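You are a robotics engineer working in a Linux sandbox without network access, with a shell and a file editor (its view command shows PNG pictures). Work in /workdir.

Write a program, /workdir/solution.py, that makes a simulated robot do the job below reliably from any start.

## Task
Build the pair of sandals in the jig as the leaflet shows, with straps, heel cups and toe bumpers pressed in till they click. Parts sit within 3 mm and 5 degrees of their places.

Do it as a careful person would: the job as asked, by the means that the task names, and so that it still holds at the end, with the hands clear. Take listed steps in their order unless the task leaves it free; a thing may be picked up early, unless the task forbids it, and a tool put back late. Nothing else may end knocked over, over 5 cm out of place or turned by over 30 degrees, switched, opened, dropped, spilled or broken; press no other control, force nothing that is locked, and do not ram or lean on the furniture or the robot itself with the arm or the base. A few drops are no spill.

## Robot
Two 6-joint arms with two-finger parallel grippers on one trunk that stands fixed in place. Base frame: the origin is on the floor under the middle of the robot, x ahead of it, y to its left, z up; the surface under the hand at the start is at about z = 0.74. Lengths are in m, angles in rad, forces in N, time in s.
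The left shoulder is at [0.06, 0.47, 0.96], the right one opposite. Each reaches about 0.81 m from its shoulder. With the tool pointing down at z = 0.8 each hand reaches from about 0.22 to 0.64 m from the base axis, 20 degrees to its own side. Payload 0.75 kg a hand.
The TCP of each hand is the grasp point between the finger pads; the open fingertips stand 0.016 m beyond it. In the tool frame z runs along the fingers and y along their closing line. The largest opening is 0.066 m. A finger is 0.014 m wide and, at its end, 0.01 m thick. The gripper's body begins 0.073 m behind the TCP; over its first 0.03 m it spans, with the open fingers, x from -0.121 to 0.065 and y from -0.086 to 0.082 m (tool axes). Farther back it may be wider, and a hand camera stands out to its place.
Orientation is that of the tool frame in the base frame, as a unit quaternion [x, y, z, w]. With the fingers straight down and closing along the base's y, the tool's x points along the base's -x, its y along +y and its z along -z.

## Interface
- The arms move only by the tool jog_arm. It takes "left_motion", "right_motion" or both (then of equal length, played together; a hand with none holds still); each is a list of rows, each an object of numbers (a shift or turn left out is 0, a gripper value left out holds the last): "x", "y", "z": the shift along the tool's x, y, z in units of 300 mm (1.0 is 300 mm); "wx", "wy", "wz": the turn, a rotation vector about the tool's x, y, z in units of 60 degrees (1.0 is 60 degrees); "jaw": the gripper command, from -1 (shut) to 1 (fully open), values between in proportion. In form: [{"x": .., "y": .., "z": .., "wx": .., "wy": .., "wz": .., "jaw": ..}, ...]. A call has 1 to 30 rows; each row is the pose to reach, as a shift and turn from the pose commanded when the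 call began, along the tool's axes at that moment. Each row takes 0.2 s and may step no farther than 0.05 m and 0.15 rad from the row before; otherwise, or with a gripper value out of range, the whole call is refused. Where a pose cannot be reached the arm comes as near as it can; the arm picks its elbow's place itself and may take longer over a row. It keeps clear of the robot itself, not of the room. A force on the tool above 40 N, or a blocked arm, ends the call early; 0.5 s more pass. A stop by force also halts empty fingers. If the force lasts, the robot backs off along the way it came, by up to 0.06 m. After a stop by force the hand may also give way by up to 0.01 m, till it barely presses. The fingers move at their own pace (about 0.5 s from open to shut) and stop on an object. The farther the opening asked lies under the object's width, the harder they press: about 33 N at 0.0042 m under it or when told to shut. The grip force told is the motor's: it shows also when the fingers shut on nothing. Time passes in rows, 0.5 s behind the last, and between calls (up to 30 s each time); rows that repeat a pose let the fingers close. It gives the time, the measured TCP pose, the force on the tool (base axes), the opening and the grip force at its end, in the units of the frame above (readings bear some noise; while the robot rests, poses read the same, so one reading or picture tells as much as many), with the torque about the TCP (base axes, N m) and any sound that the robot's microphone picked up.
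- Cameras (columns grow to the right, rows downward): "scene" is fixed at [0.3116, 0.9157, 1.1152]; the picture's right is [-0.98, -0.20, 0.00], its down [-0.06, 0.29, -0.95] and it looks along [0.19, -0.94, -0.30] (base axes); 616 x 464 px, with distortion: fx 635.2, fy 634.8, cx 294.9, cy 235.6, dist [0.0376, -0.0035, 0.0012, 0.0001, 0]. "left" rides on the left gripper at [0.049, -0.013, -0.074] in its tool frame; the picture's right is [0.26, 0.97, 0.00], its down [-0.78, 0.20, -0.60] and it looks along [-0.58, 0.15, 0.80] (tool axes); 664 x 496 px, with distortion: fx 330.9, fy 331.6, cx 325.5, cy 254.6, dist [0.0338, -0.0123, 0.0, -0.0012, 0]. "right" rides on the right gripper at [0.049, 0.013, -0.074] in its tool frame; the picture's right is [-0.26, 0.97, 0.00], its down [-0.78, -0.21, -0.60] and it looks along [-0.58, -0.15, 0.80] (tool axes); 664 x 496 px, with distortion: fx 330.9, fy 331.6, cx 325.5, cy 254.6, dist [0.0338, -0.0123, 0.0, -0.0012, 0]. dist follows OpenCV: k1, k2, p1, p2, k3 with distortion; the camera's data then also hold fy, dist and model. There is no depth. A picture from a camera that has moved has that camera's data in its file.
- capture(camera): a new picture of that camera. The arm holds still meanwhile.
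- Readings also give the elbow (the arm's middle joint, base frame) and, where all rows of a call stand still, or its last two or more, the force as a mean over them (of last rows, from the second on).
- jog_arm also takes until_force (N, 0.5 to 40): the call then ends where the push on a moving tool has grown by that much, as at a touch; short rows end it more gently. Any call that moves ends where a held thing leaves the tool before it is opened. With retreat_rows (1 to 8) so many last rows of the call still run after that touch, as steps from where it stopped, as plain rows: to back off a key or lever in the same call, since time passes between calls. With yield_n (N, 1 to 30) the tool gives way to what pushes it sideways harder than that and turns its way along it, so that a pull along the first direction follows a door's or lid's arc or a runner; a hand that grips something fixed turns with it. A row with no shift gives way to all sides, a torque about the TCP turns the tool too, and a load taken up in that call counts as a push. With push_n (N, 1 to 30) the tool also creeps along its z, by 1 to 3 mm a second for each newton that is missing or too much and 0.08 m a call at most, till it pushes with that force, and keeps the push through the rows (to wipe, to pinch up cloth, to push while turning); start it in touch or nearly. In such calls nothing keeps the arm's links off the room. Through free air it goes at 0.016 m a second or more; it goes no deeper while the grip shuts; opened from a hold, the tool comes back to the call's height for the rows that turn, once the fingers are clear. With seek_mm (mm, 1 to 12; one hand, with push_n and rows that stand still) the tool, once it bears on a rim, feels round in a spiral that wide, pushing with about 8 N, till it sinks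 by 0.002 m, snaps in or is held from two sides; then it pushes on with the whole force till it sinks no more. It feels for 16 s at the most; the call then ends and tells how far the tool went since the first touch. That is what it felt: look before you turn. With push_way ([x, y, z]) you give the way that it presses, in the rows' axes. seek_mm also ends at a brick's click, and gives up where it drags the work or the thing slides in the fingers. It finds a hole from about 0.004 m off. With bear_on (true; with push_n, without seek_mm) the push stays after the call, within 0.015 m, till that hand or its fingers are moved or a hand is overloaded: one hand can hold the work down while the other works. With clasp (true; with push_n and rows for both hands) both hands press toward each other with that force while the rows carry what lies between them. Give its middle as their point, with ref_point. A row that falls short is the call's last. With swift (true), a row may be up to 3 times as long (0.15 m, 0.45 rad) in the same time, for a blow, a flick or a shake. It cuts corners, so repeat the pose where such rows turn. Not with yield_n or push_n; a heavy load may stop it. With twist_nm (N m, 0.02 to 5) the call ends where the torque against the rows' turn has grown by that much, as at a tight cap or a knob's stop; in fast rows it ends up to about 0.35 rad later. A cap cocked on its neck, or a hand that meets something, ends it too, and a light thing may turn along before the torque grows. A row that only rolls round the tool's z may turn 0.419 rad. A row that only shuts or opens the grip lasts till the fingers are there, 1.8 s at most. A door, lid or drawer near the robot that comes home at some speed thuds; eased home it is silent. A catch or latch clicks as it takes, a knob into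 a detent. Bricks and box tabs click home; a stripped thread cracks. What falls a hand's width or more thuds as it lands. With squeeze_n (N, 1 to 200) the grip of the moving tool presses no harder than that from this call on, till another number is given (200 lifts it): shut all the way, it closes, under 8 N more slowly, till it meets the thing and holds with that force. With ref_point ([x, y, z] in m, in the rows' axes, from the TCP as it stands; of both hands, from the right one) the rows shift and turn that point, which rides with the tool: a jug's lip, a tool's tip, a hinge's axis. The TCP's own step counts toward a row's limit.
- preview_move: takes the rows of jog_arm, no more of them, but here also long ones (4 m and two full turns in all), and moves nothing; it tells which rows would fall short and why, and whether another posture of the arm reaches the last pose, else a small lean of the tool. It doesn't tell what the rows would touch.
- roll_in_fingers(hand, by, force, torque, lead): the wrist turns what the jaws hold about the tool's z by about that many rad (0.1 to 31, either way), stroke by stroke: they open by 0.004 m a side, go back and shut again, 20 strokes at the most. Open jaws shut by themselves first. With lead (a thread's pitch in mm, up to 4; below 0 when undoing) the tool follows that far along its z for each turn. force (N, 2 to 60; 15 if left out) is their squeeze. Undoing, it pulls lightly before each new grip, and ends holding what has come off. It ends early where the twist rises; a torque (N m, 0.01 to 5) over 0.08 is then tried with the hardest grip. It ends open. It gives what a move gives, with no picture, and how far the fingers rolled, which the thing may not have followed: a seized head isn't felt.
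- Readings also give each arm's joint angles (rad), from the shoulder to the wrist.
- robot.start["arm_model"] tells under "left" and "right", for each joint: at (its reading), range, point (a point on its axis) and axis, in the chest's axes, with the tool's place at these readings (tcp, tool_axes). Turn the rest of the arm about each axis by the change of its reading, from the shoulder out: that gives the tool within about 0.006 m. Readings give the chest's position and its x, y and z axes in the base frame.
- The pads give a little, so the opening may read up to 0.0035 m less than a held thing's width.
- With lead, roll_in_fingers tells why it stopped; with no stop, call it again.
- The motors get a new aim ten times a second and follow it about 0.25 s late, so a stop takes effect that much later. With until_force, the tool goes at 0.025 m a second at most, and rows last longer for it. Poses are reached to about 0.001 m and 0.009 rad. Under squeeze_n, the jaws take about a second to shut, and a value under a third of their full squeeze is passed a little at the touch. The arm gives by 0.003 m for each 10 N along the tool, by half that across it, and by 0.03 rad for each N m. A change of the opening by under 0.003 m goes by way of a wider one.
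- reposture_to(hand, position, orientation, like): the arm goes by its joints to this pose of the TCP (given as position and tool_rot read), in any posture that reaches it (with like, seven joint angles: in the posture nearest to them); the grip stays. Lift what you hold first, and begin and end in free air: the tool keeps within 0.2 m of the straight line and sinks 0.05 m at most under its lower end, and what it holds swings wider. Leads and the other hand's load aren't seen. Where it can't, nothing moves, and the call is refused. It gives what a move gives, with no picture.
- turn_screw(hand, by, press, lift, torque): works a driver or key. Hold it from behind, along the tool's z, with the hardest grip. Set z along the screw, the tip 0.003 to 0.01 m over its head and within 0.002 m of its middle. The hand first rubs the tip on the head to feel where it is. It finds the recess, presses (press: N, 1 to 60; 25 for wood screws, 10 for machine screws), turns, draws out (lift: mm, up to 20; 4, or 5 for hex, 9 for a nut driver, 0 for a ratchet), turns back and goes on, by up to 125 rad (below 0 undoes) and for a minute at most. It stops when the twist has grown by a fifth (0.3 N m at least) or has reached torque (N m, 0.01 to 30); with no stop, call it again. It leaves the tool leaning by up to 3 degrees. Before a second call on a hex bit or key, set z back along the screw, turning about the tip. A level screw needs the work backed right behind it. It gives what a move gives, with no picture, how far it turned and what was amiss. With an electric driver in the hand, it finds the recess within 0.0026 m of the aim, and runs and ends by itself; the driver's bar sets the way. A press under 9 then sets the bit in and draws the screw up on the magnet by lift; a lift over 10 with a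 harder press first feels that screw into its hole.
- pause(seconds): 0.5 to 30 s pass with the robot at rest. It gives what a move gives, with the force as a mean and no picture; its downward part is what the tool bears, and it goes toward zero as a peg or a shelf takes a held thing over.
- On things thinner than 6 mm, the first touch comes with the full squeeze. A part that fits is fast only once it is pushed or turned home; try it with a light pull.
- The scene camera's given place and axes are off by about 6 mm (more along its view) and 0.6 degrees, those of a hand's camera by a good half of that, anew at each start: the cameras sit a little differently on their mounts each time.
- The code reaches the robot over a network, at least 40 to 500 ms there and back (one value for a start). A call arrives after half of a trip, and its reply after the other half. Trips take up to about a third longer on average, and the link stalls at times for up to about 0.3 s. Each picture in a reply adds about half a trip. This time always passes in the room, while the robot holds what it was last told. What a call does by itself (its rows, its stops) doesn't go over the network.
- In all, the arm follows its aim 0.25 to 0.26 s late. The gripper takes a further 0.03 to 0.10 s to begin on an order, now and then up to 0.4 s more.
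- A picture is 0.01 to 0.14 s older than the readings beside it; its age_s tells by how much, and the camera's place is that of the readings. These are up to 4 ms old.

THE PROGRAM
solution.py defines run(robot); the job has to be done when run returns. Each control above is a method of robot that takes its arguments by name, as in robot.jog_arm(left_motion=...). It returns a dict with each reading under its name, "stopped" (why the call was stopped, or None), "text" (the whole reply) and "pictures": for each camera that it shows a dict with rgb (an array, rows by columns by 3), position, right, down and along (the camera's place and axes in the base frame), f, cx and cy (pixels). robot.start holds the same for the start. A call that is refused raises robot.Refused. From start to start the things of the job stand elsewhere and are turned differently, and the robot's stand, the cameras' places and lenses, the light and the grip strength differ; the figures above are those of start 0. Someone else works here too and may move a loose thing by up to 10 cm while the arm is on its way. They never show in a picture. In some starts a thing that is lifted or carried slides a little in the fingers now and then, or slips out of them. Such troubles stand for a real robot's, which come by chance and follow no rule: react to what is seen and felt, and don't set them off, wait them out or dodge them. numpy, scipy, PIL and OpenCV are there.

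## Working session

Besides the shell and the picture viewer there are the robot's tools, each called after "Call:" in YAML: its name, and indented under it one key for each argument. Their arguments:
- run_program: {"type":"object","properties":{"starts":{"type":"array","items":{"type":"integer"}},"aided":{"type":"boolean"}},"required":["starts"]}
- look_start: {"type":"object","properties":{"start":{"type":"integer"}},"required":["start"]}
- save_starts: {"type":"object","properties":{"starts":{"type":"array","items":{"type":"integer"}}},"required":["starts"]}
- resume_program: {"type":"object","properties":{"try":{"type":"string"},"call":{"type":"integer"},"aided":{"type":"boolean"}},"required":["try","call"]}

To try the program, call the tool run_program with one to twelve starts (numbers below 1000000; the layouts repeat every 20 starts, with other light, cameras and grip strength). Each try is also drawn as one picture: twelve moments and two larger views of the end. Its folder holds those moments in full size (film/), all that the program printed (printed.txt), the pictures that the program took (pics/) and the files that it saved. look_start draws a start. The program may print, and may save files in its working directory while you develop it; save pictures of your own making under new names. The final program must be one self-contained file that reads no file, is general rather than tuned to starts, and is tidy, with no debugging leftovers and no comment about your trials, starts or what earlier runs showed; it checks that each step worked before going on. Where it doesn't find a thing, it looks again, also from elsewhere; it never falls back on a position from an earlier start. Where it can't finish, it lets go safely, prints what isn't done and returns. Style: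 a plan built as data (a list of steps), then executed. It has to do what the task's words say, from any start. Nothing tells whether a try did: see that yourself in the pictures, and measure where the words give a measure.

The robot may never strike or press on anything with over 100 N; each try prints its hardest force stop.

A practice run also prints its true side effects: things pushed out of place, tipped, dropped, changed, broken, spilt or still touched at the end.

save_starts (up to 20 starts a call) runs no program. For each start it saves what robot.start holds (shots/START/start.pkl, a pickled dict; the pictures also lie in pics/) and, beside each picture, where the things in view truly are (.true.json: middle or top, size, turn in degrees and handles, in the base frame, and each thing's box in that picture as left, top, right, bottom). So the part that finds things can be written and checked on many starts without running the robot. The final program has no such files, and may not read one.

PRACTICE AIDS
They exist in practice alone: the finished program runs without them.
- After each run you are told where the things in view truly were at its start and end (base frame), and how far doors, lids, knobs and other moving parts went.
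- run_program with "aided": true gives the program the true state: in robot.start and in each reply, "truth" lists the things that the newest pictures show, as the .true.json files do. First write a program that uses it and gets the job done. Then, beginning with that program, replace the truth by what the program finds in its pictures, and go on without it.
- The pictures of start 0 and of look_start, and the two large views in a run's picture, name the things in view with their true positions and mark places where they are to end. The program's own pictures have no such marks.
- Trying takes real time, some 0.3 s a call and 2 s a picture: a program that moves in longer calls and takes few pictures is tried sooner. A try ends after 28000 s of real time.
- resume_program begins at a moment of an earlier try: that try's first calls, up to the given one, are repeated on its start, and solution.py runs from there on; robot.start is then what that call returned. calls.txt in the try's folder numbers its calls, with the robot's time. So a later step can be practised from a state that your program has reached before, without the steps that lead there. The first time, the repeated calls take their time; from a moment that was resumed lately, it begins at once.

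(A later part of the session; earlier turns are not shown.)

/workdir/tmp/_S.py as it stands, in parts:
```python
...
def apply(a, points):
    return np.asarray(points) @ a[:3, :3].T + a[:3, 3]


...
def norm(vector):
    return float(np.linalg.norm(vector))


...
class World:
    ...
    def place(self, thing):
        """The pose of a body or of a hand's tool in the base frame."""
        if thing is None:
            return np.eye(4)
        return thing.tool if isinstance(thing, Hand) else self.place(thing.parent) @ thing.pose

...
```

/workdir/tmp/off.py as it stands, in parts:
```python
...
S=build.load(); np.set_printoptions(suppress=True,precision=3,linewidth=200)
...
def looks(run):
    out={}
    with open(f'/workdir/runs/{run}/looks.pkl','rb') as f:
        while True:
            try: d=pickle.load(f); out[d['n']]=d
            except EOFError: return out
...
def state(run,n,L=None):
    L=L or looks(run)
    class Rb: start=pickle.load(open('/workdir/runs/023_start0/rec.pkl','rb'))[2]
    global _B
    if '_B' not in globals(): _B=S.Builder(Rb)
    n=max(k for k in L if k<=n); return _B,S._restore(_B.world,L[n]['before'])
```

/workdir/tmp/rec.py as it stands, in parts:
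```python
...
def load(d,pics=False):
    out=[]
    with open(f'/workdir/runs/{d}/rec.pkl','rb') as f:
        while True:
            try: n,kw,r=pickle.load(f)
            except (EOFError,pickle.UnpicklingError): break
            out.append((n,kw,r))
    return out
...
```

```bash
cd /workdir; cat tmp/ends.py tmp/shanks.py; python tmp/ends.py 036; python tmp/shanks.py 036; ls runs/036_start127 runs/036_start127/pics | head -20; sed -n 1,5p runs/036_start127/calls.txt | cut -c1-300
```

```text
import sys,glob,cv2,numpy as np,json
runs=sorted(glob.glob(f'/workdir/runs/{sys.argv[1]}_*'))
def frac(im,lo,hi):
    h=cv2.cvtColor(im,cv2.COLOR_BGR2HSV); return cv2.inRange(h,lo,hi).mean()/255
A=[];B=[]
for r in runs:
    ps=sorted(glob.glob(r+'/pics/*.png'),key=lambda p:int(p.split('/')[-1].split('_')[0]))
    row=[]
    for cam in('left','right'):
        im=cv2.imread([p for p in ps if p.endswith(cam+'.png')][-1]); im=im[0:400,132:532]
        im=cv2.resize(im,(260,260),interpolation=cv2.INTER_AREA); cv2.putText(im,r[-3:]+' '+cam,(4,16),0,.55,(255,255,255),2); row.append(im)
    A.append(np.hstack(row))
A+=[A[0]*0]*(-len(A)%3)
cv2.imwrite('/workdir/tmp/ends.png',np.vstack([np.hstack(A[i:i+3]) for i in range(0,len(A),3)]))
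import sys,glob,cv2,numpy as np,json
runs=sorted(glob.glob(f'/workdir/runs/{sys.argv[1]}_*'))
A=[]
for r in runs:
    ps=sorted(glob.glob(r+'/pics/*.png'),key=lambda p:int(p.split('/')[-1].split('_')[0]))
    row=[]
    for cam in('left','right'):
        own=[p for p in ps if p.endswith(cam+'.png')]
        def pose(p):
            j=json.load(open(p[:-4]+'.json')); return np.r_[j['position'],0.1*np.array(j['along'])]
        own=[p for p in own if int(p.split('/')[-1].split('_')[0])>20]
        ref=pose(own[-1]); n=len(own)
        d=[np.linalg.norm(pose(p)-ref) for p in own[:int(n*.6)]]
        best=min(d); p=[q for q,x in zip(own,d) if x<best+0.004][0]
        im=cv2.imread(p)[0:400,132:532]
        im=cv2.resize(im,(260,260),interpolation=cv2.INTER_AREA); cv2.putText(im,r[-3:]+' '+p.split('/')[-1][:-4],(4,16),0,.55,(255,255,255),2); row.append(im)
    A.append(np.hstack(row))
A+=[A[0]*0]*(-len(A)%3)
cv2.imwrite('/workdir/tmp/shanks.png',np.vstack([np.hstack(A[i:i+3]) for i in range(0,len(A),3)]))
runs/036_start127:
calls.txt
film
film.png
pics
printed.txt
solution.py

runs/036_start127/pics:
000_left.json
000_left.png
000_right.json
000_right.png
000_scene.json
000_scene.png
002_left.json
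002_left.png
004_right.json
004_right.png
005_left.json
1 1.5 s reposture_to
2 1.8 s capture
3 3.4 s reposture_to
4 3.6 s capture
5 4.1 s capture
```

View /workdir/tmp/ends.png

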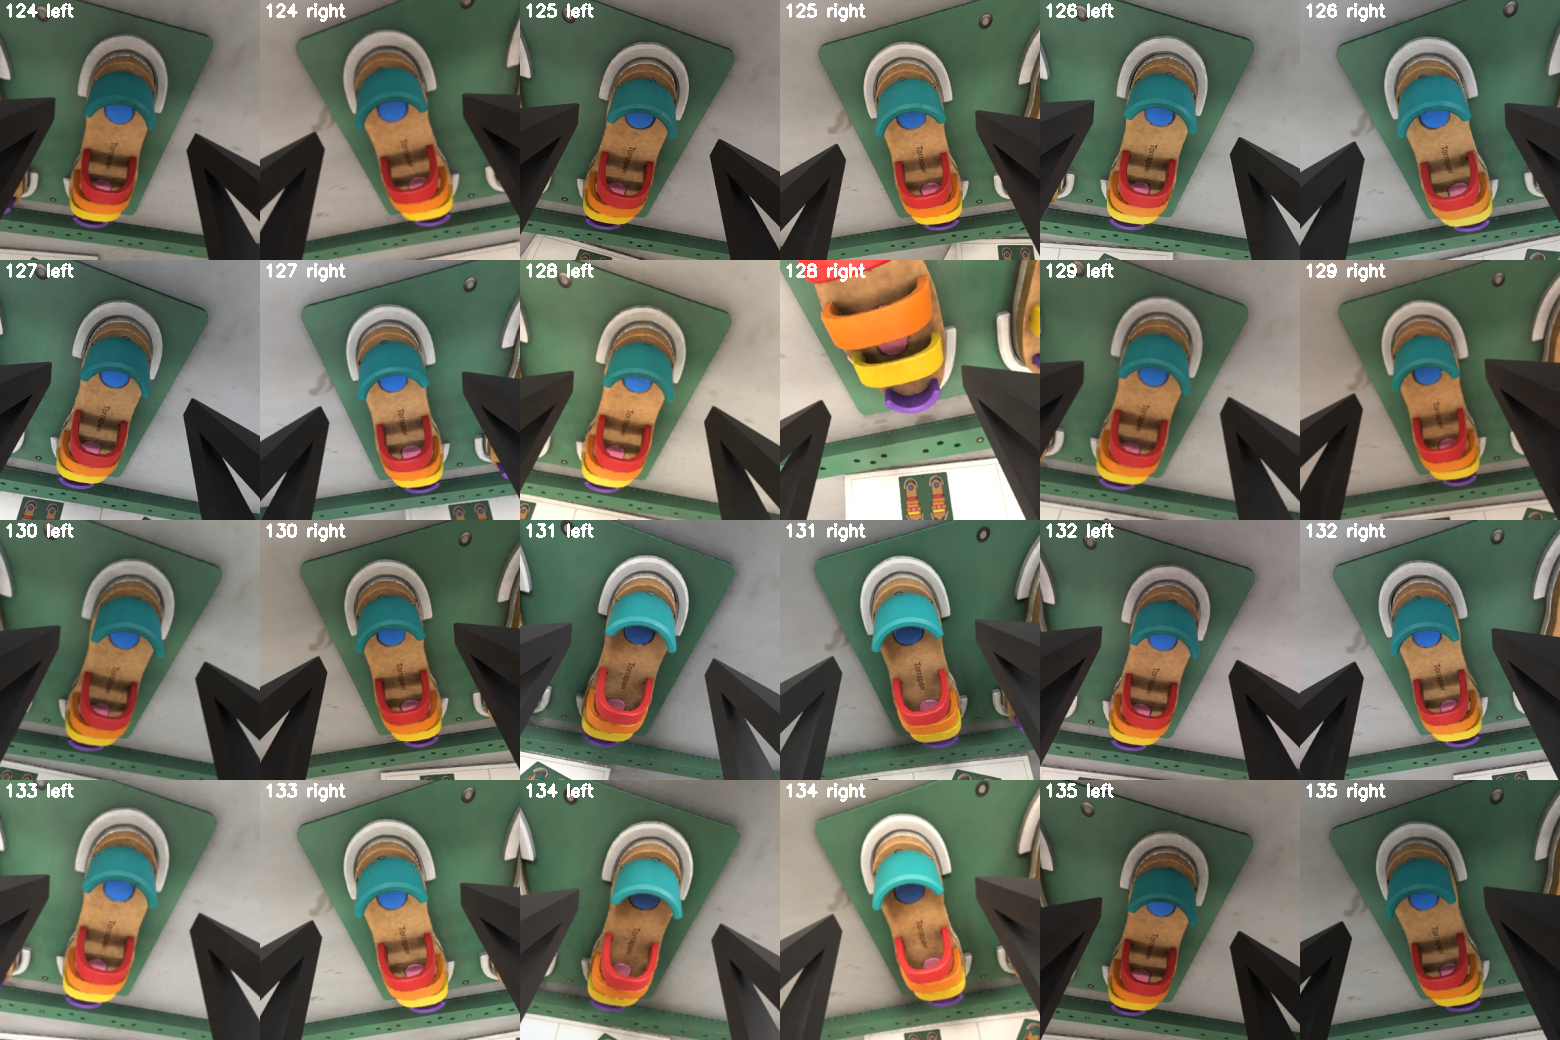

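View /workdir/tmp/shanks.png

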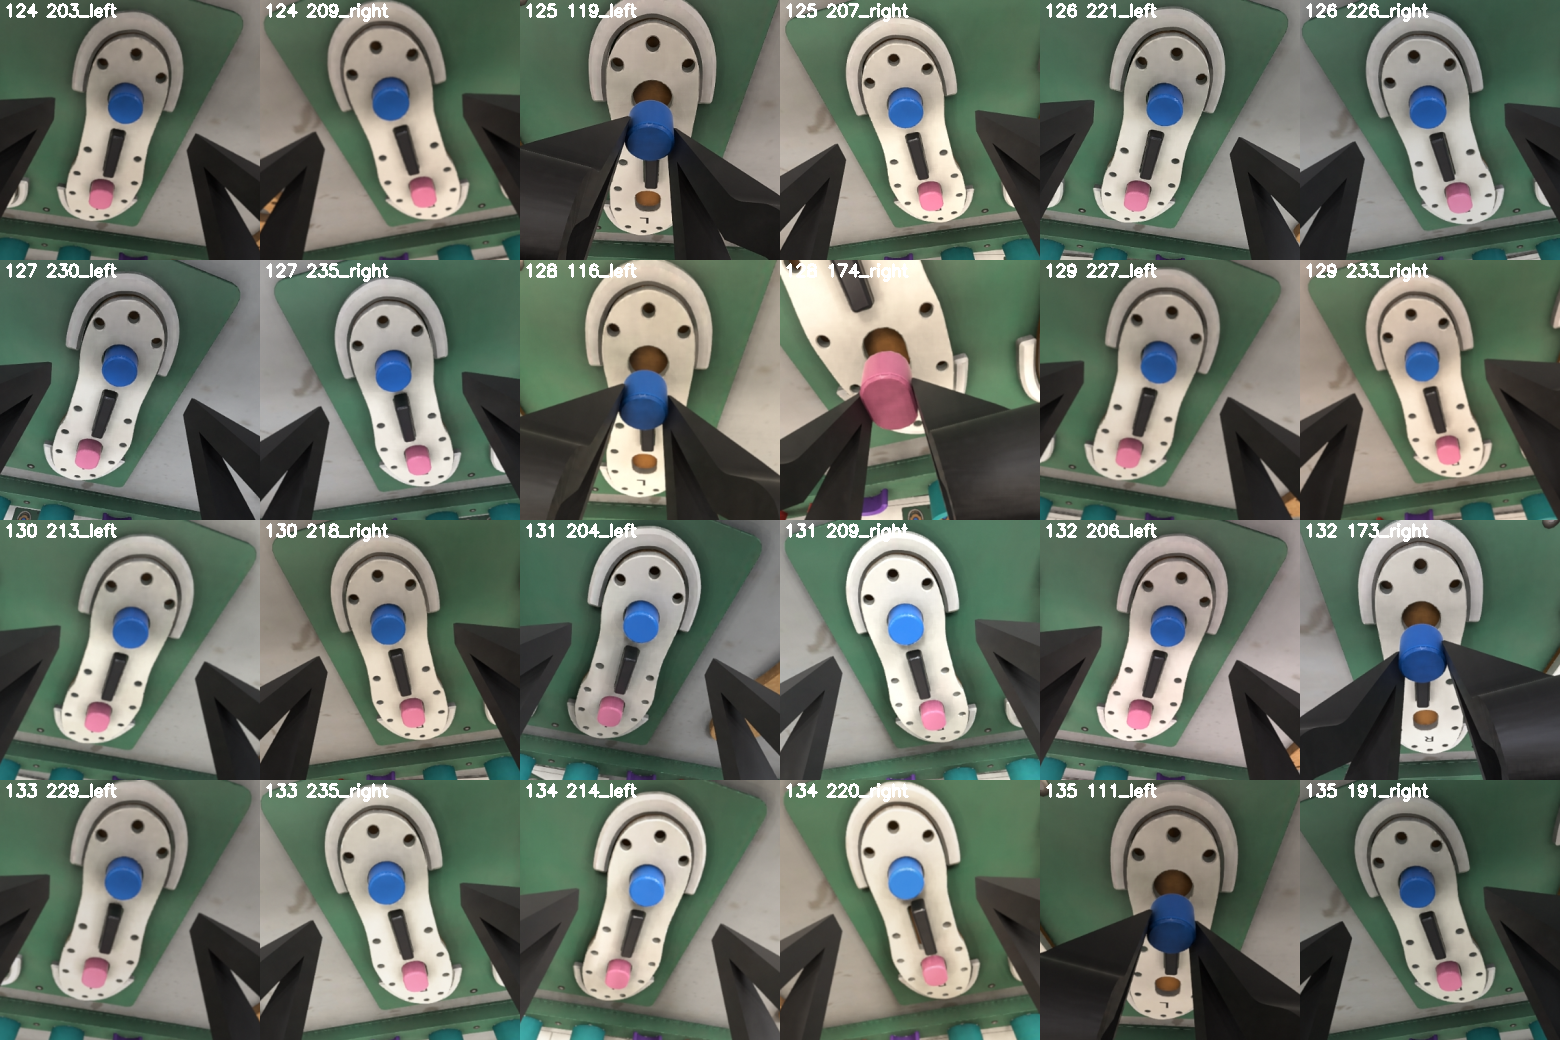

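```bash
cd /workdir && cat tmp/strip.py; ls runs/036_start134/pics | grep png | tr '\n' ' '; echo; ls runs/036_start127/pics | grep png | awk -F_ '$1>290 && $1<440' | tr '\n' ' '; echo; ls runs/036_start131/pics | grep png | awk -F_ '$1>270 && $1<440'| tr '\n' ' '; grep -v "jog_arm$\|capture$" runs/036_start127/calls.txt | head -20
```

```text
import sys,glob,cv2,numpy as np
r,lo,hi=sys.argv[1],int(sys.argv[2]),int(sys.argv[3])
ps=[p for p in sorted(glob.glob(f'/workdir/runs/{r}/pics/*.png'),key=lambda p:int(p.split('/')[-1].split('_')[0])) if lo<=int(p.split('/')[-1].split('_')[0])<=hi]
A=[]
for p in ps:
    im=cv2.resize(cv2.imread(p),(332,248),interpolation=cv2.INTER_AREA); cv2.putText(im,p.split('/')[-1][:-4],(4,16),0,.55,(255,255,255),2); A.append(im)
A+=[A[0]*0]*(-len(A)%4)
cv2.imwrite(sys.argv[4],np.vstack([np.hstack(A[i:i+4]) for i in range(0,len(A),4)]))
000_left.png 000_right.png 000_scene.png 002_left.png 004_right.png 005_left.png 008_left.png 011_left.png 013_right.png 016_right.png 020_left.png 024_left.png 028_left.png 036_left.png 041_left.png 045_right.png 052_right.png 056_right.png 064_right.png 069_right.png 072_right.png 075_right.png 079_right.png 083_right.png 087_right.png 091_right.png 099_right.png 108_right.png 111_left.png 116_left.png 120_left.png 124_left.png 130_left.png 134_left.png 139_left.png 143_left.png 145_left.png 152_left.png 156_left.png 159_left.png 162_left.png 166_left.png 171_left.png 175_right.png 178_right.png 181_right.png 186_right.png 190_right.png 194_right.png 198_right.png 201_right.png 203_right.png 209_right.png 212_left.png 214_left.png 218_right.png 220_right.png 222_right.png 225_right.png 228_right.png 233_right.png 237_right.png 240_right.png 244_right.png 247_right.png 253_right.png 256_right.png 260_right.png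 263_right.png 267_right.png 273_right.png 277_right.png 280_right.png 285_right.png 290_right.png 293_right.png 297_right.png 301_right.png 305_right.png 308_right.png 312_right.png 316_right.png 318_right.png 322_right.png 324_right.png 327_right.png 330_right.png 336_right.png 339_right.png 343_right.png 347_right.png 352_right.png 355_right.png 359_right.png 364_right.png 370_right.png 373_left.png 378_left.png 381_left.png 383_left.png 388_left.png 391_right.png 395_right.png 401_right.png 406_right.png 410_right.png 414_right.png 419_right.png 428_right.png 433_right.png 437_right.png 442_right.png 448_right.png 455_right.png 458_right.png 462_right.png 467_left.png 474_left.png 480_left.png 482_left.png 487_left.png 489_left.png 497_left.png 502_left.png 510_left.png 516_left.png 520_left.png 524_left.png 528_left.png 538_left.png 543_left.png 547_left.png 550_left.png 555_left.png 565_left.png 570_left.png 574_left.png 576_left.png 585_right.png 588_right.png 597_right.png 601_right.png 605_right.png 609_right.png 612_right.png 620_right.png 624_right.png 628_right.png 631_right.png 634_right.png 641_right.png 644_right.png 648_right.png 650_right.png 652_right.png 656_left.png 658_left.png 
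294_right.png 299_right.png 304_right.png 314_right.png 317_right.png 321_right.png 327_right.png 331_right.png 337_right.png 344_right.png 347_right.png 352_right.png 356_right.png 358_right.png 366_left.png 369_left.png 376_left.png 383_left.png 389_left.png 395_left.png 402_left.png 405_left.png 409_left.png 414_left.png 416_left.png 419_left.png 423_left.png 427_left.png 435_left.png 438_left.png 
271_right.png 277_right.png 282_right.png 287_right.png 292_right.png 295_right.png 305_right.png 310_right.png 315_right.png 320_right.png 323_right.png 329_right.png 331_right.png 336_right.png 338_right.png 348_left.png 351_left.png 357_left.png 360_left.png 367_left.png 369_left.png 372_left.png 376_left.png 382_left.png 387_left.png 391_left.png 395_left.png 398_left.png 410_left.png 414_left.png 420_left.png 426_left.png 433_left.png 439_left.png 1 1.5 s reposture_to
3 3.4 s reposture_to
```

```bash
cd /workdir && python tmp/strip.py 036_start127 366 440 tmp/m1.png; python - <<'E'
import cv2,numpy as np
r='/workdir/runs/036_start134/pics/'
A=[]
for n in ['064_right','069_right','072_right','075_right','079_right','083_right','087_right','091_right','099_right','108_right','218_right','220_right','222_right','225_right','233_right','237_right','240_right','244_right','267_right','273_right','308_right','312_right','316_right','318_right','322_right','324_right','327_right','330_right','336_right','339_right','343_right','347_right','352_right','355_right','359_right','364_right']:
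    im=cv2.imread(r+n+'.png')[40:440,130:530]; im=cv2.resize(im,(250,250),interpolation=cv2.INTER_AREA); cv2.putText(im,n,(4,16),0,.55,(255,255,255),2); A.append(im)
cv2.imwrite('/workdir/tmp/m2.png',np.vstack([np.hstack(A[i:i+6]) for i in range(0,len(A),6)]))
E
```

```text
(no output)
```

View /workdir/tmp/m1.png

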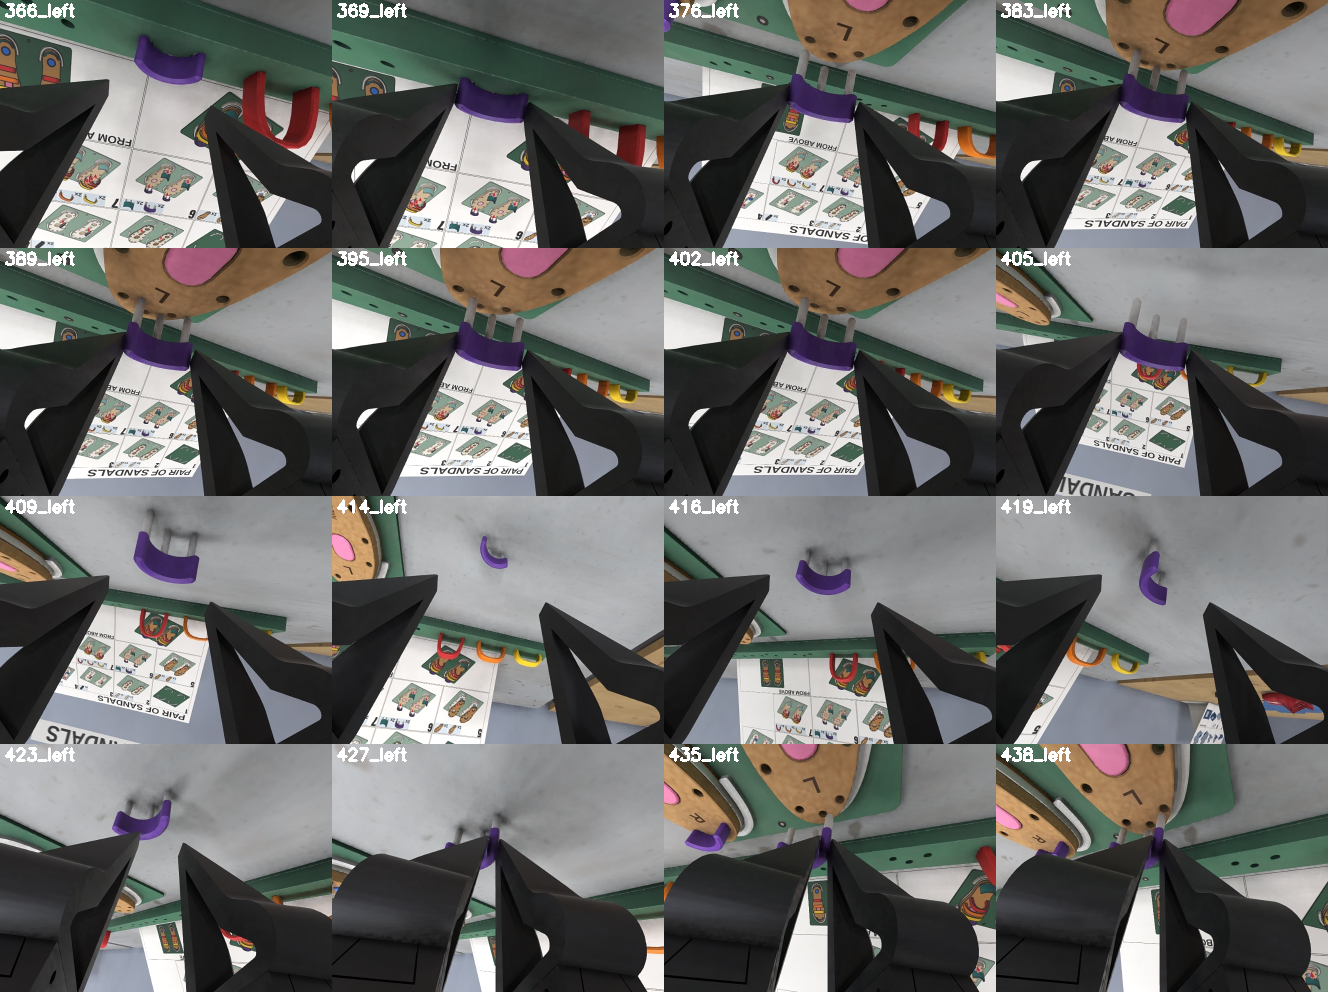

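View /workdir/tmp/m2.png

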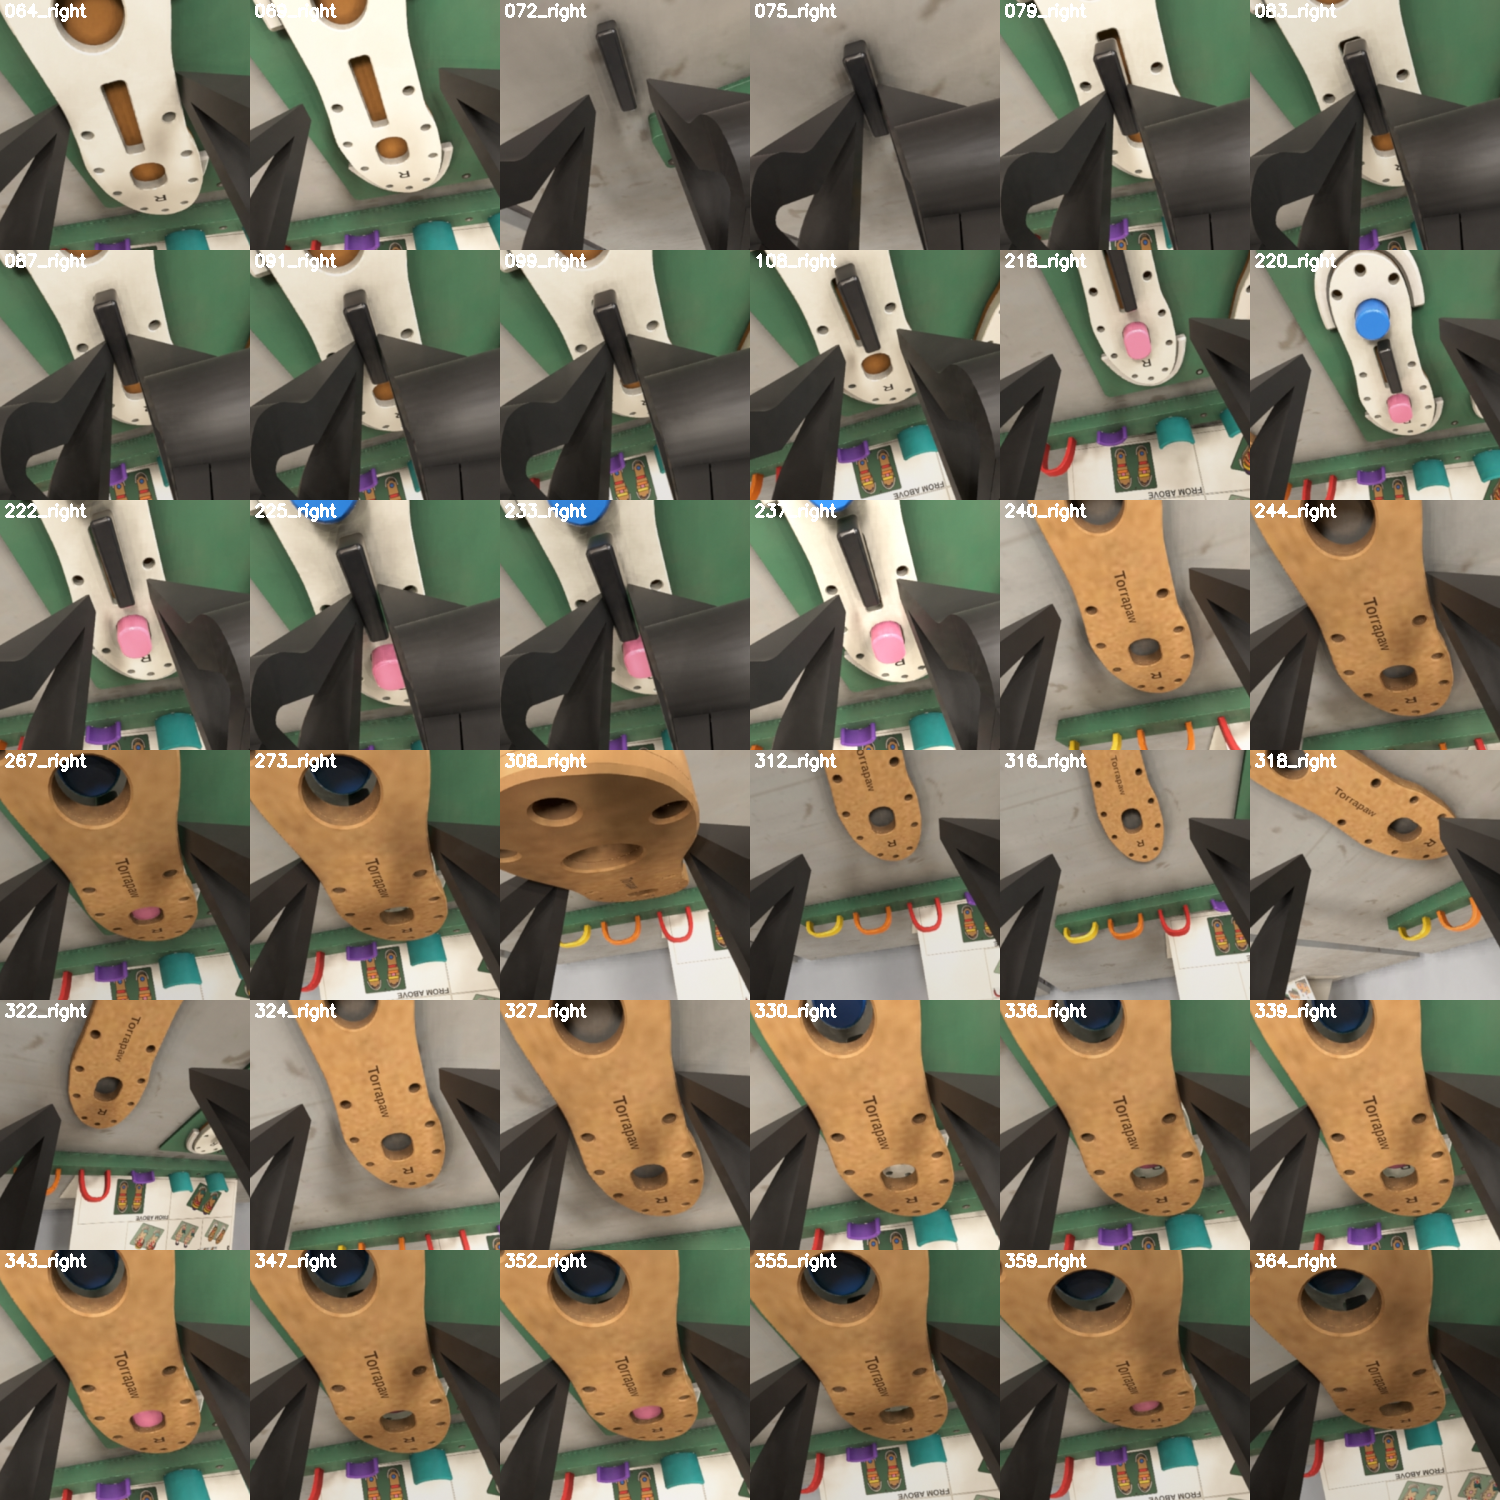

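```bash
cd /workdir && python - <<'E'
import cv2,numpy as np
r='/workdir/runs/036_start134/pics/'
A=[]
for n,box in [('083_right',(250,60,450,330)),('091_right',(250,60,450,330)),('099_right',(250,60,450,330)),('108_right',(250,30,450,300)),('218_right',(250,0,450,270)),('220_right',(250,100,450,370)),('222_right',(220,30,420,300)),('233_right',(220,60,420,330)),('237_right',(220,40,420,310)),('370_right',(220,0,420,270))]:
    im=cv2.imread(r+n+'.png')[box[1]:box[3],box[0]:box[2]]; im=cv2.resize(im,None,fx=1.6,fy=1.6,interpolation=cv2.INTER_CUBIC); im=np.uint8(255*(im/255.)**0.7); cv2.putText(im,n,(4,16),0,.55,(0,0,255),2); A.append(im)
cv2.imwrite('/workdir/tmp/m2.png',np.vstack([np.hstack(A[i:i+5]) for i in range(0,len(A),5)]))
E
grep -h "plan left toe bumper" runs/02[7-9]*/log.txt runs/03[2-4]*/log.txt | cut -c1-140 | head -50; echo; grep -h "placed .* shank" runs/02[5-9]*/log.txt runs/03[2-4]*/log.txt | cut -c1-100 | awk '{print}' | head -130
```

```text
[318] plan left toe bumper left [-6.  0. 10. 44.  0.  0.] (42, 0) cost 33 start 16 end 17 site 0 1
[304] plan left toe bumper left [-6.  0. 10. 44.  0.  0.] (44, 0) cost 35 start 18 end 18 site 0 1
[331] plan left toe bumper left [-6.  0. 10. 44.  0.  0.] (44, 0) cost 35 start 17 end 17 site 0 1
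[377] plan left toe bumper left [-6.  0. 10. 44.  0.  0.] (40, 0) cost 31 start 15 end 16 site 0 1
[328] plan left toe bumper left [-6.  0. 10. 44.  0.  0.] (42, 0) cost 33 start 17 end 17 site 0 1
[316] plan left toe bumper left [-6.  0. 10. 44.  0.  0.] (44, 0) cost 35 start 17 end 18 site 0 1
[311] plan left toe bumper left [-6.  0. 10. 44.  0.  0.] (44, 0) cost 35 start 18 end 18 site 0 1
[292] plan left toe bumper left [-6.  0. 10. 44.  0.  0.] (40, 0) cost 31 start 16 end 16 site 0 1
[301] plan left toe bumper left [-6.  0. 10. 44.  0.  0.] (42, 0) cost 33 start 17 end 17 site 0 1
[279] plan left toe bumper left [-6.  0. 10. 44.  0.  0.] (42, 0) cost 33 start 17 end 17 site 0 1
[287] plan left toe bumper left [-6.  0. 10. 44.  0.  0.] (42, 0) cost 33 start 17 end 17 site 0 1
[335] plan left toe bumper left [-6.  0. 10. 44.  0.  0.] (54, 0) cost 48 start 25 end 23 site 0 1
[330] plan left toe bumper left [-6.  0. 10. 44.  0.  0.] (42, 0) cost 33 start 17 end 17 site 0 1
[315] plan left toe bumper left [-6.  0. 10. 44.  0.  0.] (40, 0) cost 31 start 15 end 16 site 0 1
[334] plan left toe bumper left [-6.  0. 10. 44. -6.  0.] (36, 0) cost 45 start 13 end 13 site 0 1
[308] plan left toe bumper left [-6.  0. 10. 44.  0.  0.] (44, 0) cost 35 start 18 end 18 site 0 1
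[339] plan left toe bumper left [-6.  0. 10. 44.  0.  0.] (40, 0) cost 31 start 15 end 16 site 0 1
[315] plan left toe bumper left [-6.  0. 10. 44.  0.  0.] (40, 0) cost 31 start 16 end 16 site 0 1
[348] plan left toe bumper left [-6.  0. 10. 44.  0.  0.] (42, 0) cost 35 start 18 end 17 site 0 1
[317] plan left toe bumper left [-6.  0. 10. 44.  0.  0.] (40, 0) cost 31 start 15 end 15 site 0 1
[336] plan left toe bumper left [-6.  0. 10. 44. -6.  0.] (36, 0) cost 44 start 13 end 13 site 0 1
[316] plan left toe bumper left [-6.  0. 10. 44.  0.  0.] (44, 0) cost 35 start 17 end 18 site 0 1
[329] plan left toe bumper left [-6.  0. 10. 44.  0.  0.] (42, 0) cost 33 start 17 end 17 site 0 1
[361] plan left toe bumper left [-6.  0. 10. 44.  0.  0.] (40, 0) cost 31 start 16 end 16 site 0 1
[326] plan left toe bumper left [-6.  0. 10. 44.  0.  0.] (44, 0) cost 35 start 18 end 18 site 0 1
[343] plan left toe bumper left [-6.  0. 10. 44. -6.  0.] (40, 0) cost 48 start 15 end 15 site 0 1
[280] plan left toe bumper left [-6.  0. 10. 44.  0.  0.] (40, 0) cost 31 start 16 end 16 site 0 1 
[276] plan left toe bumper left [-6.  0. 10. 44.  0.  0.] (42, 0) cost 33 start 17 end 17 site 0 1 
[297] plan left toe bumper left [-6.  0. 10. 44.  0.  0.] (40, 0) cost 31 start 16 end 16 site 0 1 
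[293] plan left toe bumper left [-6.  0. 10. 44.  0.  0.] (44, 0) cost 35 start 18 end 18 site 0 1 
[309] plan left toe bumper left [-6.  0. 10. 44.  0.  0.] (40, 0) cost 31 start 16 end 16 site 0 1 
[288] plan left toe bumper left [-6.  0. 10. 44.  0.  0.] (54, 0) cost 46 start 24 end 22 site 0 1 
[310] plan left toe bumper left [-6.  0. 10. 44.  0.  0.] (40, 0) cost 31 start 16 end 16 site 0 1 
[305] plan left toe bumper left [-6.  0. 10. 44.  0.  0.] (44, 0) cost 35 start 17 end 17 site 0 1 
[279] plan left toe bumper left [-6.  0. 10. 44.  0.  0.] (40, 0) cost 31 start 15 end 16 site 0 1 
[295] plan left toe bumper left [-6.  0. 10. 44.  0.  0.] (44, 0) cost 35 start 17 end 17 site 0 1 
[425] plan left toe bumper left [-6.  0. 10. 44.  0.  0.] (40, 0) cost 31 start 15 end 16 site 0 1 
[284] plan left toe bumper left [-6.  0. 10. 44.  0.  0.] (40, 0) cost 31 start 16 end 16 site 0 1 
[311] plan left toe bumper left [-6.  0. 10. 44.  0.  0.] (44, 0) cost 35 start 18 end 18 site 0 1 
[303] plan left toe bumper left [-6.  0. 10. 44.  0.  0.] (40, 0) cost 31 start 16 end 16 site 0 1 
[276] plan left toe bumper left [-6.  0. 10. 44.  0.  0.] (44, 0) cost 35 start 18 end 18 site 0 1 
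[316] plan left toe bumper left [-6.  0. 10. 44.  0.  0.] (42, 0) cost 35 start 18 end 17 site 0 1 
[315] plan left toe bumper left [-6.  0. 10. 44.  0.  0.] (40, 0) cost 31 start 16 end 16 site 0 1 
[290] plan left toe bumper left [-6.  0. 10. 44.  0.  0.] (42, 0) cost 33 start 17 end 17 site 0 1 
[319] plan left toe bumper left [-6.  0. 10. 44.  0.  0.] (44, 0) cost 35 start 18 end 18 site 0 1 
[233] plan left toe bumper left [-6.  0. 10. 44.  0.  0.] (42, 0) cost 33 start 16 end 17 site 0 1 

[87] placed right shank [-0.5  0.8  0.3  6.8 -2.1  0.1] 0.92 0
[104] placed left shank [-1.2 -1.   2.  -4.6 -0.7 -0.3] 0.93 0
[74] placed right shank [ 0.9  0.8 -0.4  5.1  1.7 -0.1] 0.87 0
[106] placed left shank [-0.5 -0.5  1.  -0.2 -0.6 -0.6] 0.83 0
[73] placed right shank [-0.5  0.1  0.6  0.3 -1.   0.4] 0.82 0
[65] placed right shank [ 1.  -1.3 -1.6 -2.8 -1.1 -0.4] 0.93 0
[84] placed left shank [-1.  -0.5  1.1 -1.1 -0.5 -0.3] 0.9 0
[90] placed right shank [ 0.7  0.9 -0.4  5.   1.4 -0.1] 0.86 0
[111] placed left shank [ 1.1 -0.6 -0.8 -4.1  1.8  0.3] 0.87 0
[80] placed right shank [-2.2  0.9  3.4  3.9 -0.1  0.4] 0.89 0
[96] placed left shank [-2.1 -0.7  3.  -3.2 -0.1 -0.1] 0.89 0
[71] placed right shank [-1.2  0.5  1.3  0.7 -0.9  0.7] 0.92 0
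[120] placed left shank [-2.4 -1.1  1.9 -6.7  1.  -0.2] 0.77 0
[94] placed right shank [ 1.4  0.1 -1.4  2.6  1.8 -0.1] 0.88 0
[110] placed left shank [ 1.1 -0.4 -0.3 -1.1  1.  -0.1] 0.88 0
[68] placed right shank [-1.5  0.6  2.3  4.5  0.2  0.2] 0.91 0
[89] placed left shank [ 0.7 -1.   0.5 -5.6  1.7 -0. ] 0.79 0
[71] placed right shank [-2.3  0.9  3.4  5.7  1.1  0.1] 0.85 0
[96] placed left shank [ 1.  -0.7  0.2 -1.2  1.3 -0.1] 0.88 0
[75] placed right shank [-1.7  1.   3.1  5.  -0.1  0.3] 0.87 0
[96] placed left shank [ 1.4  0.5 -1.4  1.1 -0.2 -0.4] 0.78 0
[64] placed right shank [-1.5  0.4  1.9  2.5  0.2 -0.2] 0.92 0
[83] placed left shank [-0.9 -0.9  1.7 -1.4 -0.6 -0.4] 0.82 0
[109] placed left shank [-2.  -1.2  3.1 -5.7  0.3 -0.1] 0.85 0
[95] placed right shank [ 0.9  0.9 -0.4  4.8  1.9 -0.1] 0.85 0
[67] placed right shank [-1.2  0.6  1.3  2.3 -0.2  0.7] 0.91 0
[85] placed left shank [ 0.7 -0.1 -0.5 -0.4 -1.2 -0.1] 0.83 0
[62] placed right shank [-1.9  0.8  2.5  3.9 -0.   0.4] 0.9 0
[86] placed left shank [ 1.  -1.1 -0.8 -1.2  0.3 -0.2] 0.83 0
[77] placed right shank [-1.8  1.   2.5  4.9  0.7  0.3] 0.89 0
[98] placed left shank [-0.2  0.3 -3.5 -0.6  0.4 -0.7] 0.78 0
[64] placed right shank [-1.4  0.6  1.4  1.8 -0.2  0.1] 0.93 0
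[85] placed left shank [ 1.5 -0.9 -0.5 -6.2 -0.  -0.2] 0.78 0
[77] placed right shank [-2.1  1.   2.7  4.5  0.4  0.1] 0.91 0
[96] placed left shank [-1.3 -0.9  2.6 -3.3 -0.3  0.1] 0.91 0
[85] placed right shank [-1.9  0.8  2.3  2.4  0.1  0.1] 0.92 0
[115] placed left shank [ 0.7 -0.2  1.2 -1.9  1.4 -0.2] 0.88 0
[74] placed right shank [-0.5  0.4  0.7  2.6  0.2 -0.2] 0.78 0
[114] placed left shank [ 0.3  0.5 -0.7 -0.4 -0.2  0.2] 0.81 0
[81] placed right shank [-1.   0.3  0.7 -0.4 -0.6  0.4] 0.94 0
[106] placed left shank [-2.7  0.5  0.6  2.6  3.8 -0.1] 0.89 0
[76] placed right shank [-1.3  0.7  2.1  1.  -0.8  0.5] 0.93 0
[111] placed left shank [-1.   0.4 -3.  -1.7  4.6  0.6] 0.86 0
[68] placed right shank [-2.2  0.7  1.   5.5  1.4 -0. ] 0.8 0
[104] placed left shank [-0.6 -1.7  1.8 -7.6 -2.8 -0.7] 0.86 0
[61] placed right shank [ 1.5 -1.2 -1.2 -0.8  0.4 -0.2] 0.93 0
[94] placed left shank [-1.2 -0.9  2.1 -4.  -0.3 -0.2] 0.89 0
[67] placed right shank [-0.7  0.3  0.6  0.8 -0.7  0.5] 0.93 0
[89] placed left shank [-1.5 -0.7  2.1 -3.6 -0.2  0.1] 0.9 0
[71] placed right shank [-2.3  1.1  3.5  4.9  0.3  0.2] 0.88 0
[98] placed left shank [ 0.6 -1.3 -0.4 -7.2 -3.7 -0.8] 0.89 0
[65] placed right shank [-1.5  0.8  2.2  2.1 -0.4  0.3] 0.91 0
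[89] placed left shank [ 0.4 -1.   0.6 -4.9  1.3 -0.2] 0.82 0
[73] placed right shank [ 0.8  0.9 -0.2  4.8  1.7  0.2] 0.84 0
[105] placed left shank [-0.8  0.   1.1  0.9  0.1 -0.6] 0.9 0
[66] placed right shank [-2.3  0.8  3.   5.3  0.4  0.4] 0.85 0
[88] placed left shank [-2.2 -0.8  0.7 -4.5  0.4  0.5] 0.78 0
[70] placed right shank [-0.9  1.   1.   5.3 -1.8  0.3] 0.93 0
[98] placed left shank [-1.5  0.4 -2.2 -0.1  0.4 -0.9] 0.79 0
[67] placed right shank [ 1.8 -0.9 -1.7 -0.8  0.6 -0.3] 0.9 0
[90] placed left shank [-1.8 -0.9  2.5 -4.8 -0.1 -0.4] 0.88 0
[64] placed right shank [-1.7  0.7  2.4  4.3 -0.2  0. ] 0.91 0
[89] placed left shank [ 0.5 -1.  -0.2 -5.5 -3.7 -1.2] 0.86 0
[64] placed right shank [-1.7  0.9  2.4  2.2 -0.5  0.4] 0.9 0
[82] placed left shank [ 1.2 -0.4 -0.4 -1.7  0.8 -0.2] 0.84 0
[75] placed right shank [0.6 0.9 0.3 5.  1.5 0.1] 0.86 0
[113] placed left shank [-0.4  0.3 -1.4 -0.2  0.3 -0.1] 0.86 0
[65] placed right shank [ 0.7  0.6  0.7  4.2  1.3 -0.1] 0.88 0
[82] placed left shank [-0.8  0.4  0.1  0.9  0.2 -0.2] 0.82 0
[85] placed right shank [ 1.5 -0.7 -1.1 -3.2  0.1  0.1] 0.85 0
[107] placed left shank [ 1.3 -0.3 -0.3  0.  -0.2  0. ] 0.82 0
[63] placed right shank [-1.9  0.7  2.2  3.8  0.   0.1] 0.91 0
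[81] placed left shank [-0.2  0.5 -1.1  0.1  0.1 -0.7] 0.83 0
[61] placed right shank [-0.8  0.5  0.8 -0.  -1.2  0.3] 0.87 0
[78] placed left shank [-1.7 -0.8  3.4 -2.4 -0.7 -0.1] 0.9 0
[102] placed right shank [-1.6  1.1  1.9  5.1  0.3  0.2] 0.9 0
[124] placed left shank [-1.9 -1.   3.  -4.8  0.4  0. ] 0.88 0
[76] placed right shank [-1.2  0.2  1.2  2.   0.1 -0. ] 0.88 0
[93] placed left shank [ 1.7  0.2 -0.7  1.3  0.1 -0.3] 0.83 0
[69] placed right shank [-0.8  0.2  1.3 -0.2 -1.2  0.5] 0.91 0
[86] placed left shank [ 1.5 -0.5 -0.1 -1.   0.6 -0. ] 0.88 0
[67] placed right shank [ 0.7  0.7 -0.5  5.4  1.7 -0.2] 0.86 0
[87] placed left shank [-1.4 -0.6  1.5 -2.8 -0.6 -0.2] 0.92 0
[116] placed right shank [ 0.8 -1.2 -0.7 -2.9 -0.2 -0.4] 0.9 0
[133] placed left shank [ 0.2 -0.4 -0.3 -1.1 -1.2 -1.2] 0.7 0
```

View /workdir/tmp/m2.png

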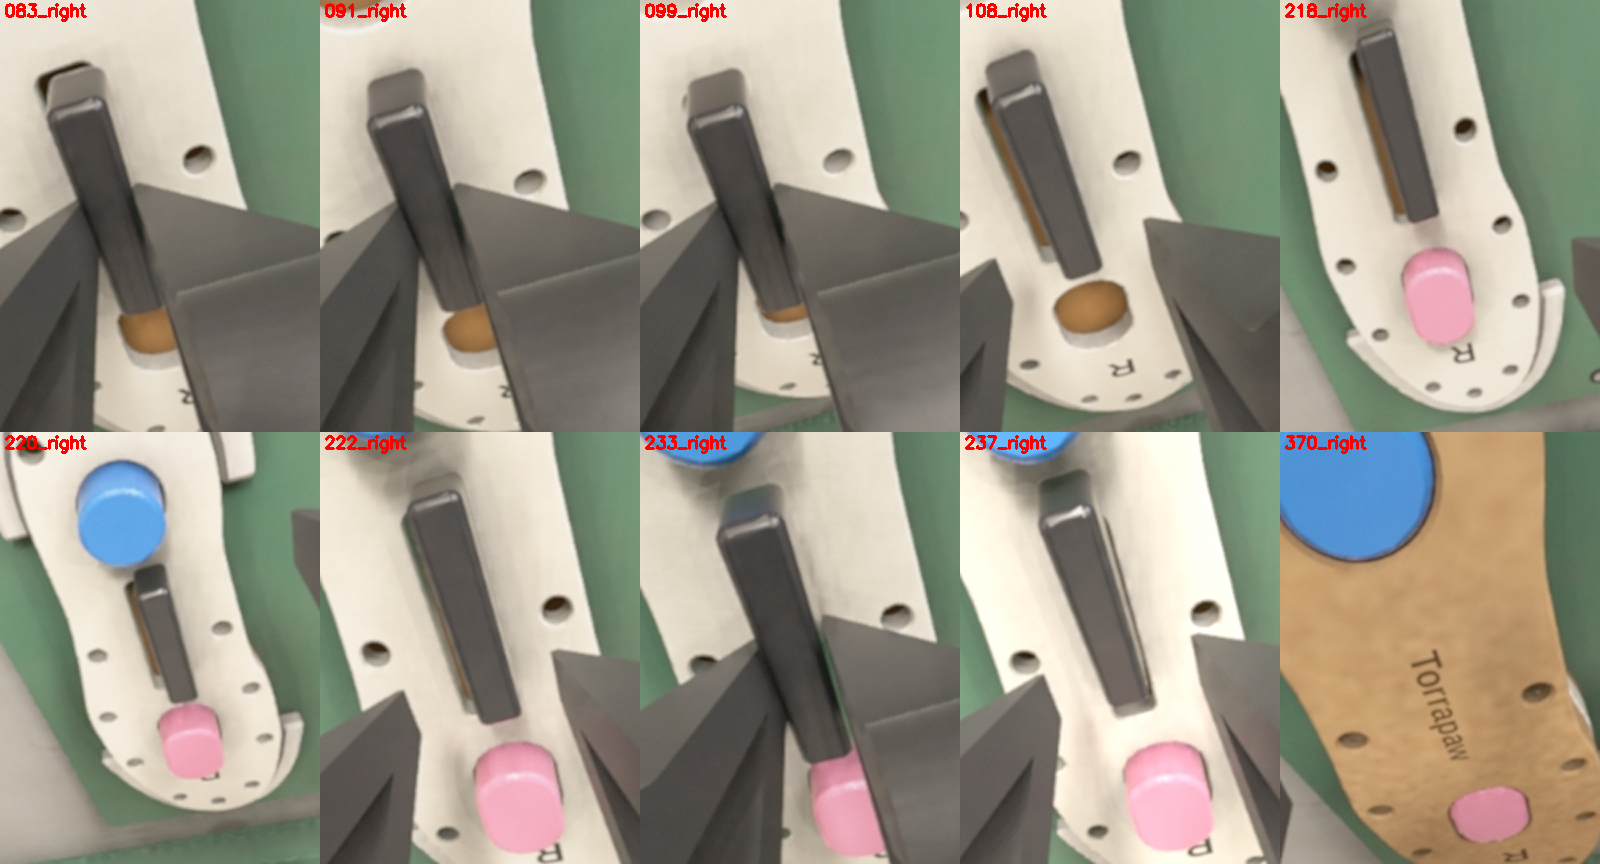

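```bash
cd /workdir && cat tmp/rec.py 2>/dev/null || cat rec.py; cat > tmp/shk.py <<'E'
from off import *
import glob,os,sys
runs=[os.path.basename(os.path.dirname(f)) for p in sys.argv[1:] for f in sorted(glob.glob(f'/workdir/runs/{p}*/looks.pkl'))]
for run in runs:
    L=looks(run); R=rec.load(run); ks=sorted(L); out=[]
    for a,b in zip(ks,ks[1:]):
        d=L[a]; load=d['before']['hands'][d['hand']]['load']
        if not(load and 'shank' in load and d['caller'] in('line_up','put')): continue
        B,T=state(run,b,L); W=B.world; part=T[load]
        if part.pose is None or not isinstance(part.parent,S.Hand): 
            continue
        h=part.parent; held=part.pose
        B,T=state(run,a,L); h=T[d['hand']]
        tr=R[a][2].get('truth')
        if not tr: continue
        sole=T[load.split()[0]+' outsole']
        # state after the look = next state's trims with this look's angles
        ang=h.angles.copy(); B,T=state(run,b,L); h.angles=ang
        est=S.apply(W.place(part),part.middle)-S.apply(W.place(sole),sole.middle)
        sh=[np.array(t['middle']) for t in tr if t['name']=='shank']; so=[np.array(t['middle']) for t in tr if t['name']==str(sole)]
        if not sh or not so: continue
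        m=min(sh,key=lambda v:np.linalg.norm(v-so[0]))
        out.append(f"{a}{load[0]}:{np.round((est-(m-so[0]))*1000,1).tolist()}")
    print(run,' '.join(out))
E
cd tmp; python - <<'E'
from off import *
R=rec.load('033_start78'); print(R[80][2].get('truth')[:3] if R[80][2].get('truth') else R[80][2].keys())
E
python shk.py 029 032 033
```

```text
import pickle,cv2,numpy as np
def load(d,pics=False):
    out=[]
    with open(f'/workdir/runs/{d}/rec.pkl','rb') as f:
        while True:
            try: n,kw,r=pickle.load(f)
            except (EOFError,pickle.UnpicklingError): break
            out.append((n,kw,r))
    return out
def shot(r,c=None):
    c=c or list(r['pictures'])[0]
    p=r['pictures'][c]; return dict(p,rgb=cv2.imdecode(p['rgb'],1))
[{'name': 'left outsole', 'centre': [0.465, 0.009, 0.751], 'size': [0.203, 0.071, 0.012], 'yaw': 0.0, 'tilt': 0, 'foot_top_z': [0.745, 0.757]}, {'name': 'left footbed', 'centre': [0.488, 0.265, 0.746], 'size': [0.203, 0.071, 0.012], 'yaw': 4.0, 'tilt': 0, 'foot_top_z': [0.74, 0.752]}, {'name': 'heel cushion', 'centre': [0.342, 0.258, 0.75], 'size': [0.022, 0.022, 0.02], 'yaw': 2.0, 'tilt': 0, 'foot_top_z': [0.74, 0.76]}]Traceback (most recent call last):
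  File "/workdir/tmp/shk.py", line 20, in <module>
    sh=[np.array(t['middle']) for t in tr if t['name']=='shank']; so=[np.array(t['middle']) for t in tr if t['name']==str(sole)]
                 ~^^^^^^^^^^
KeyError: 'middle'
```

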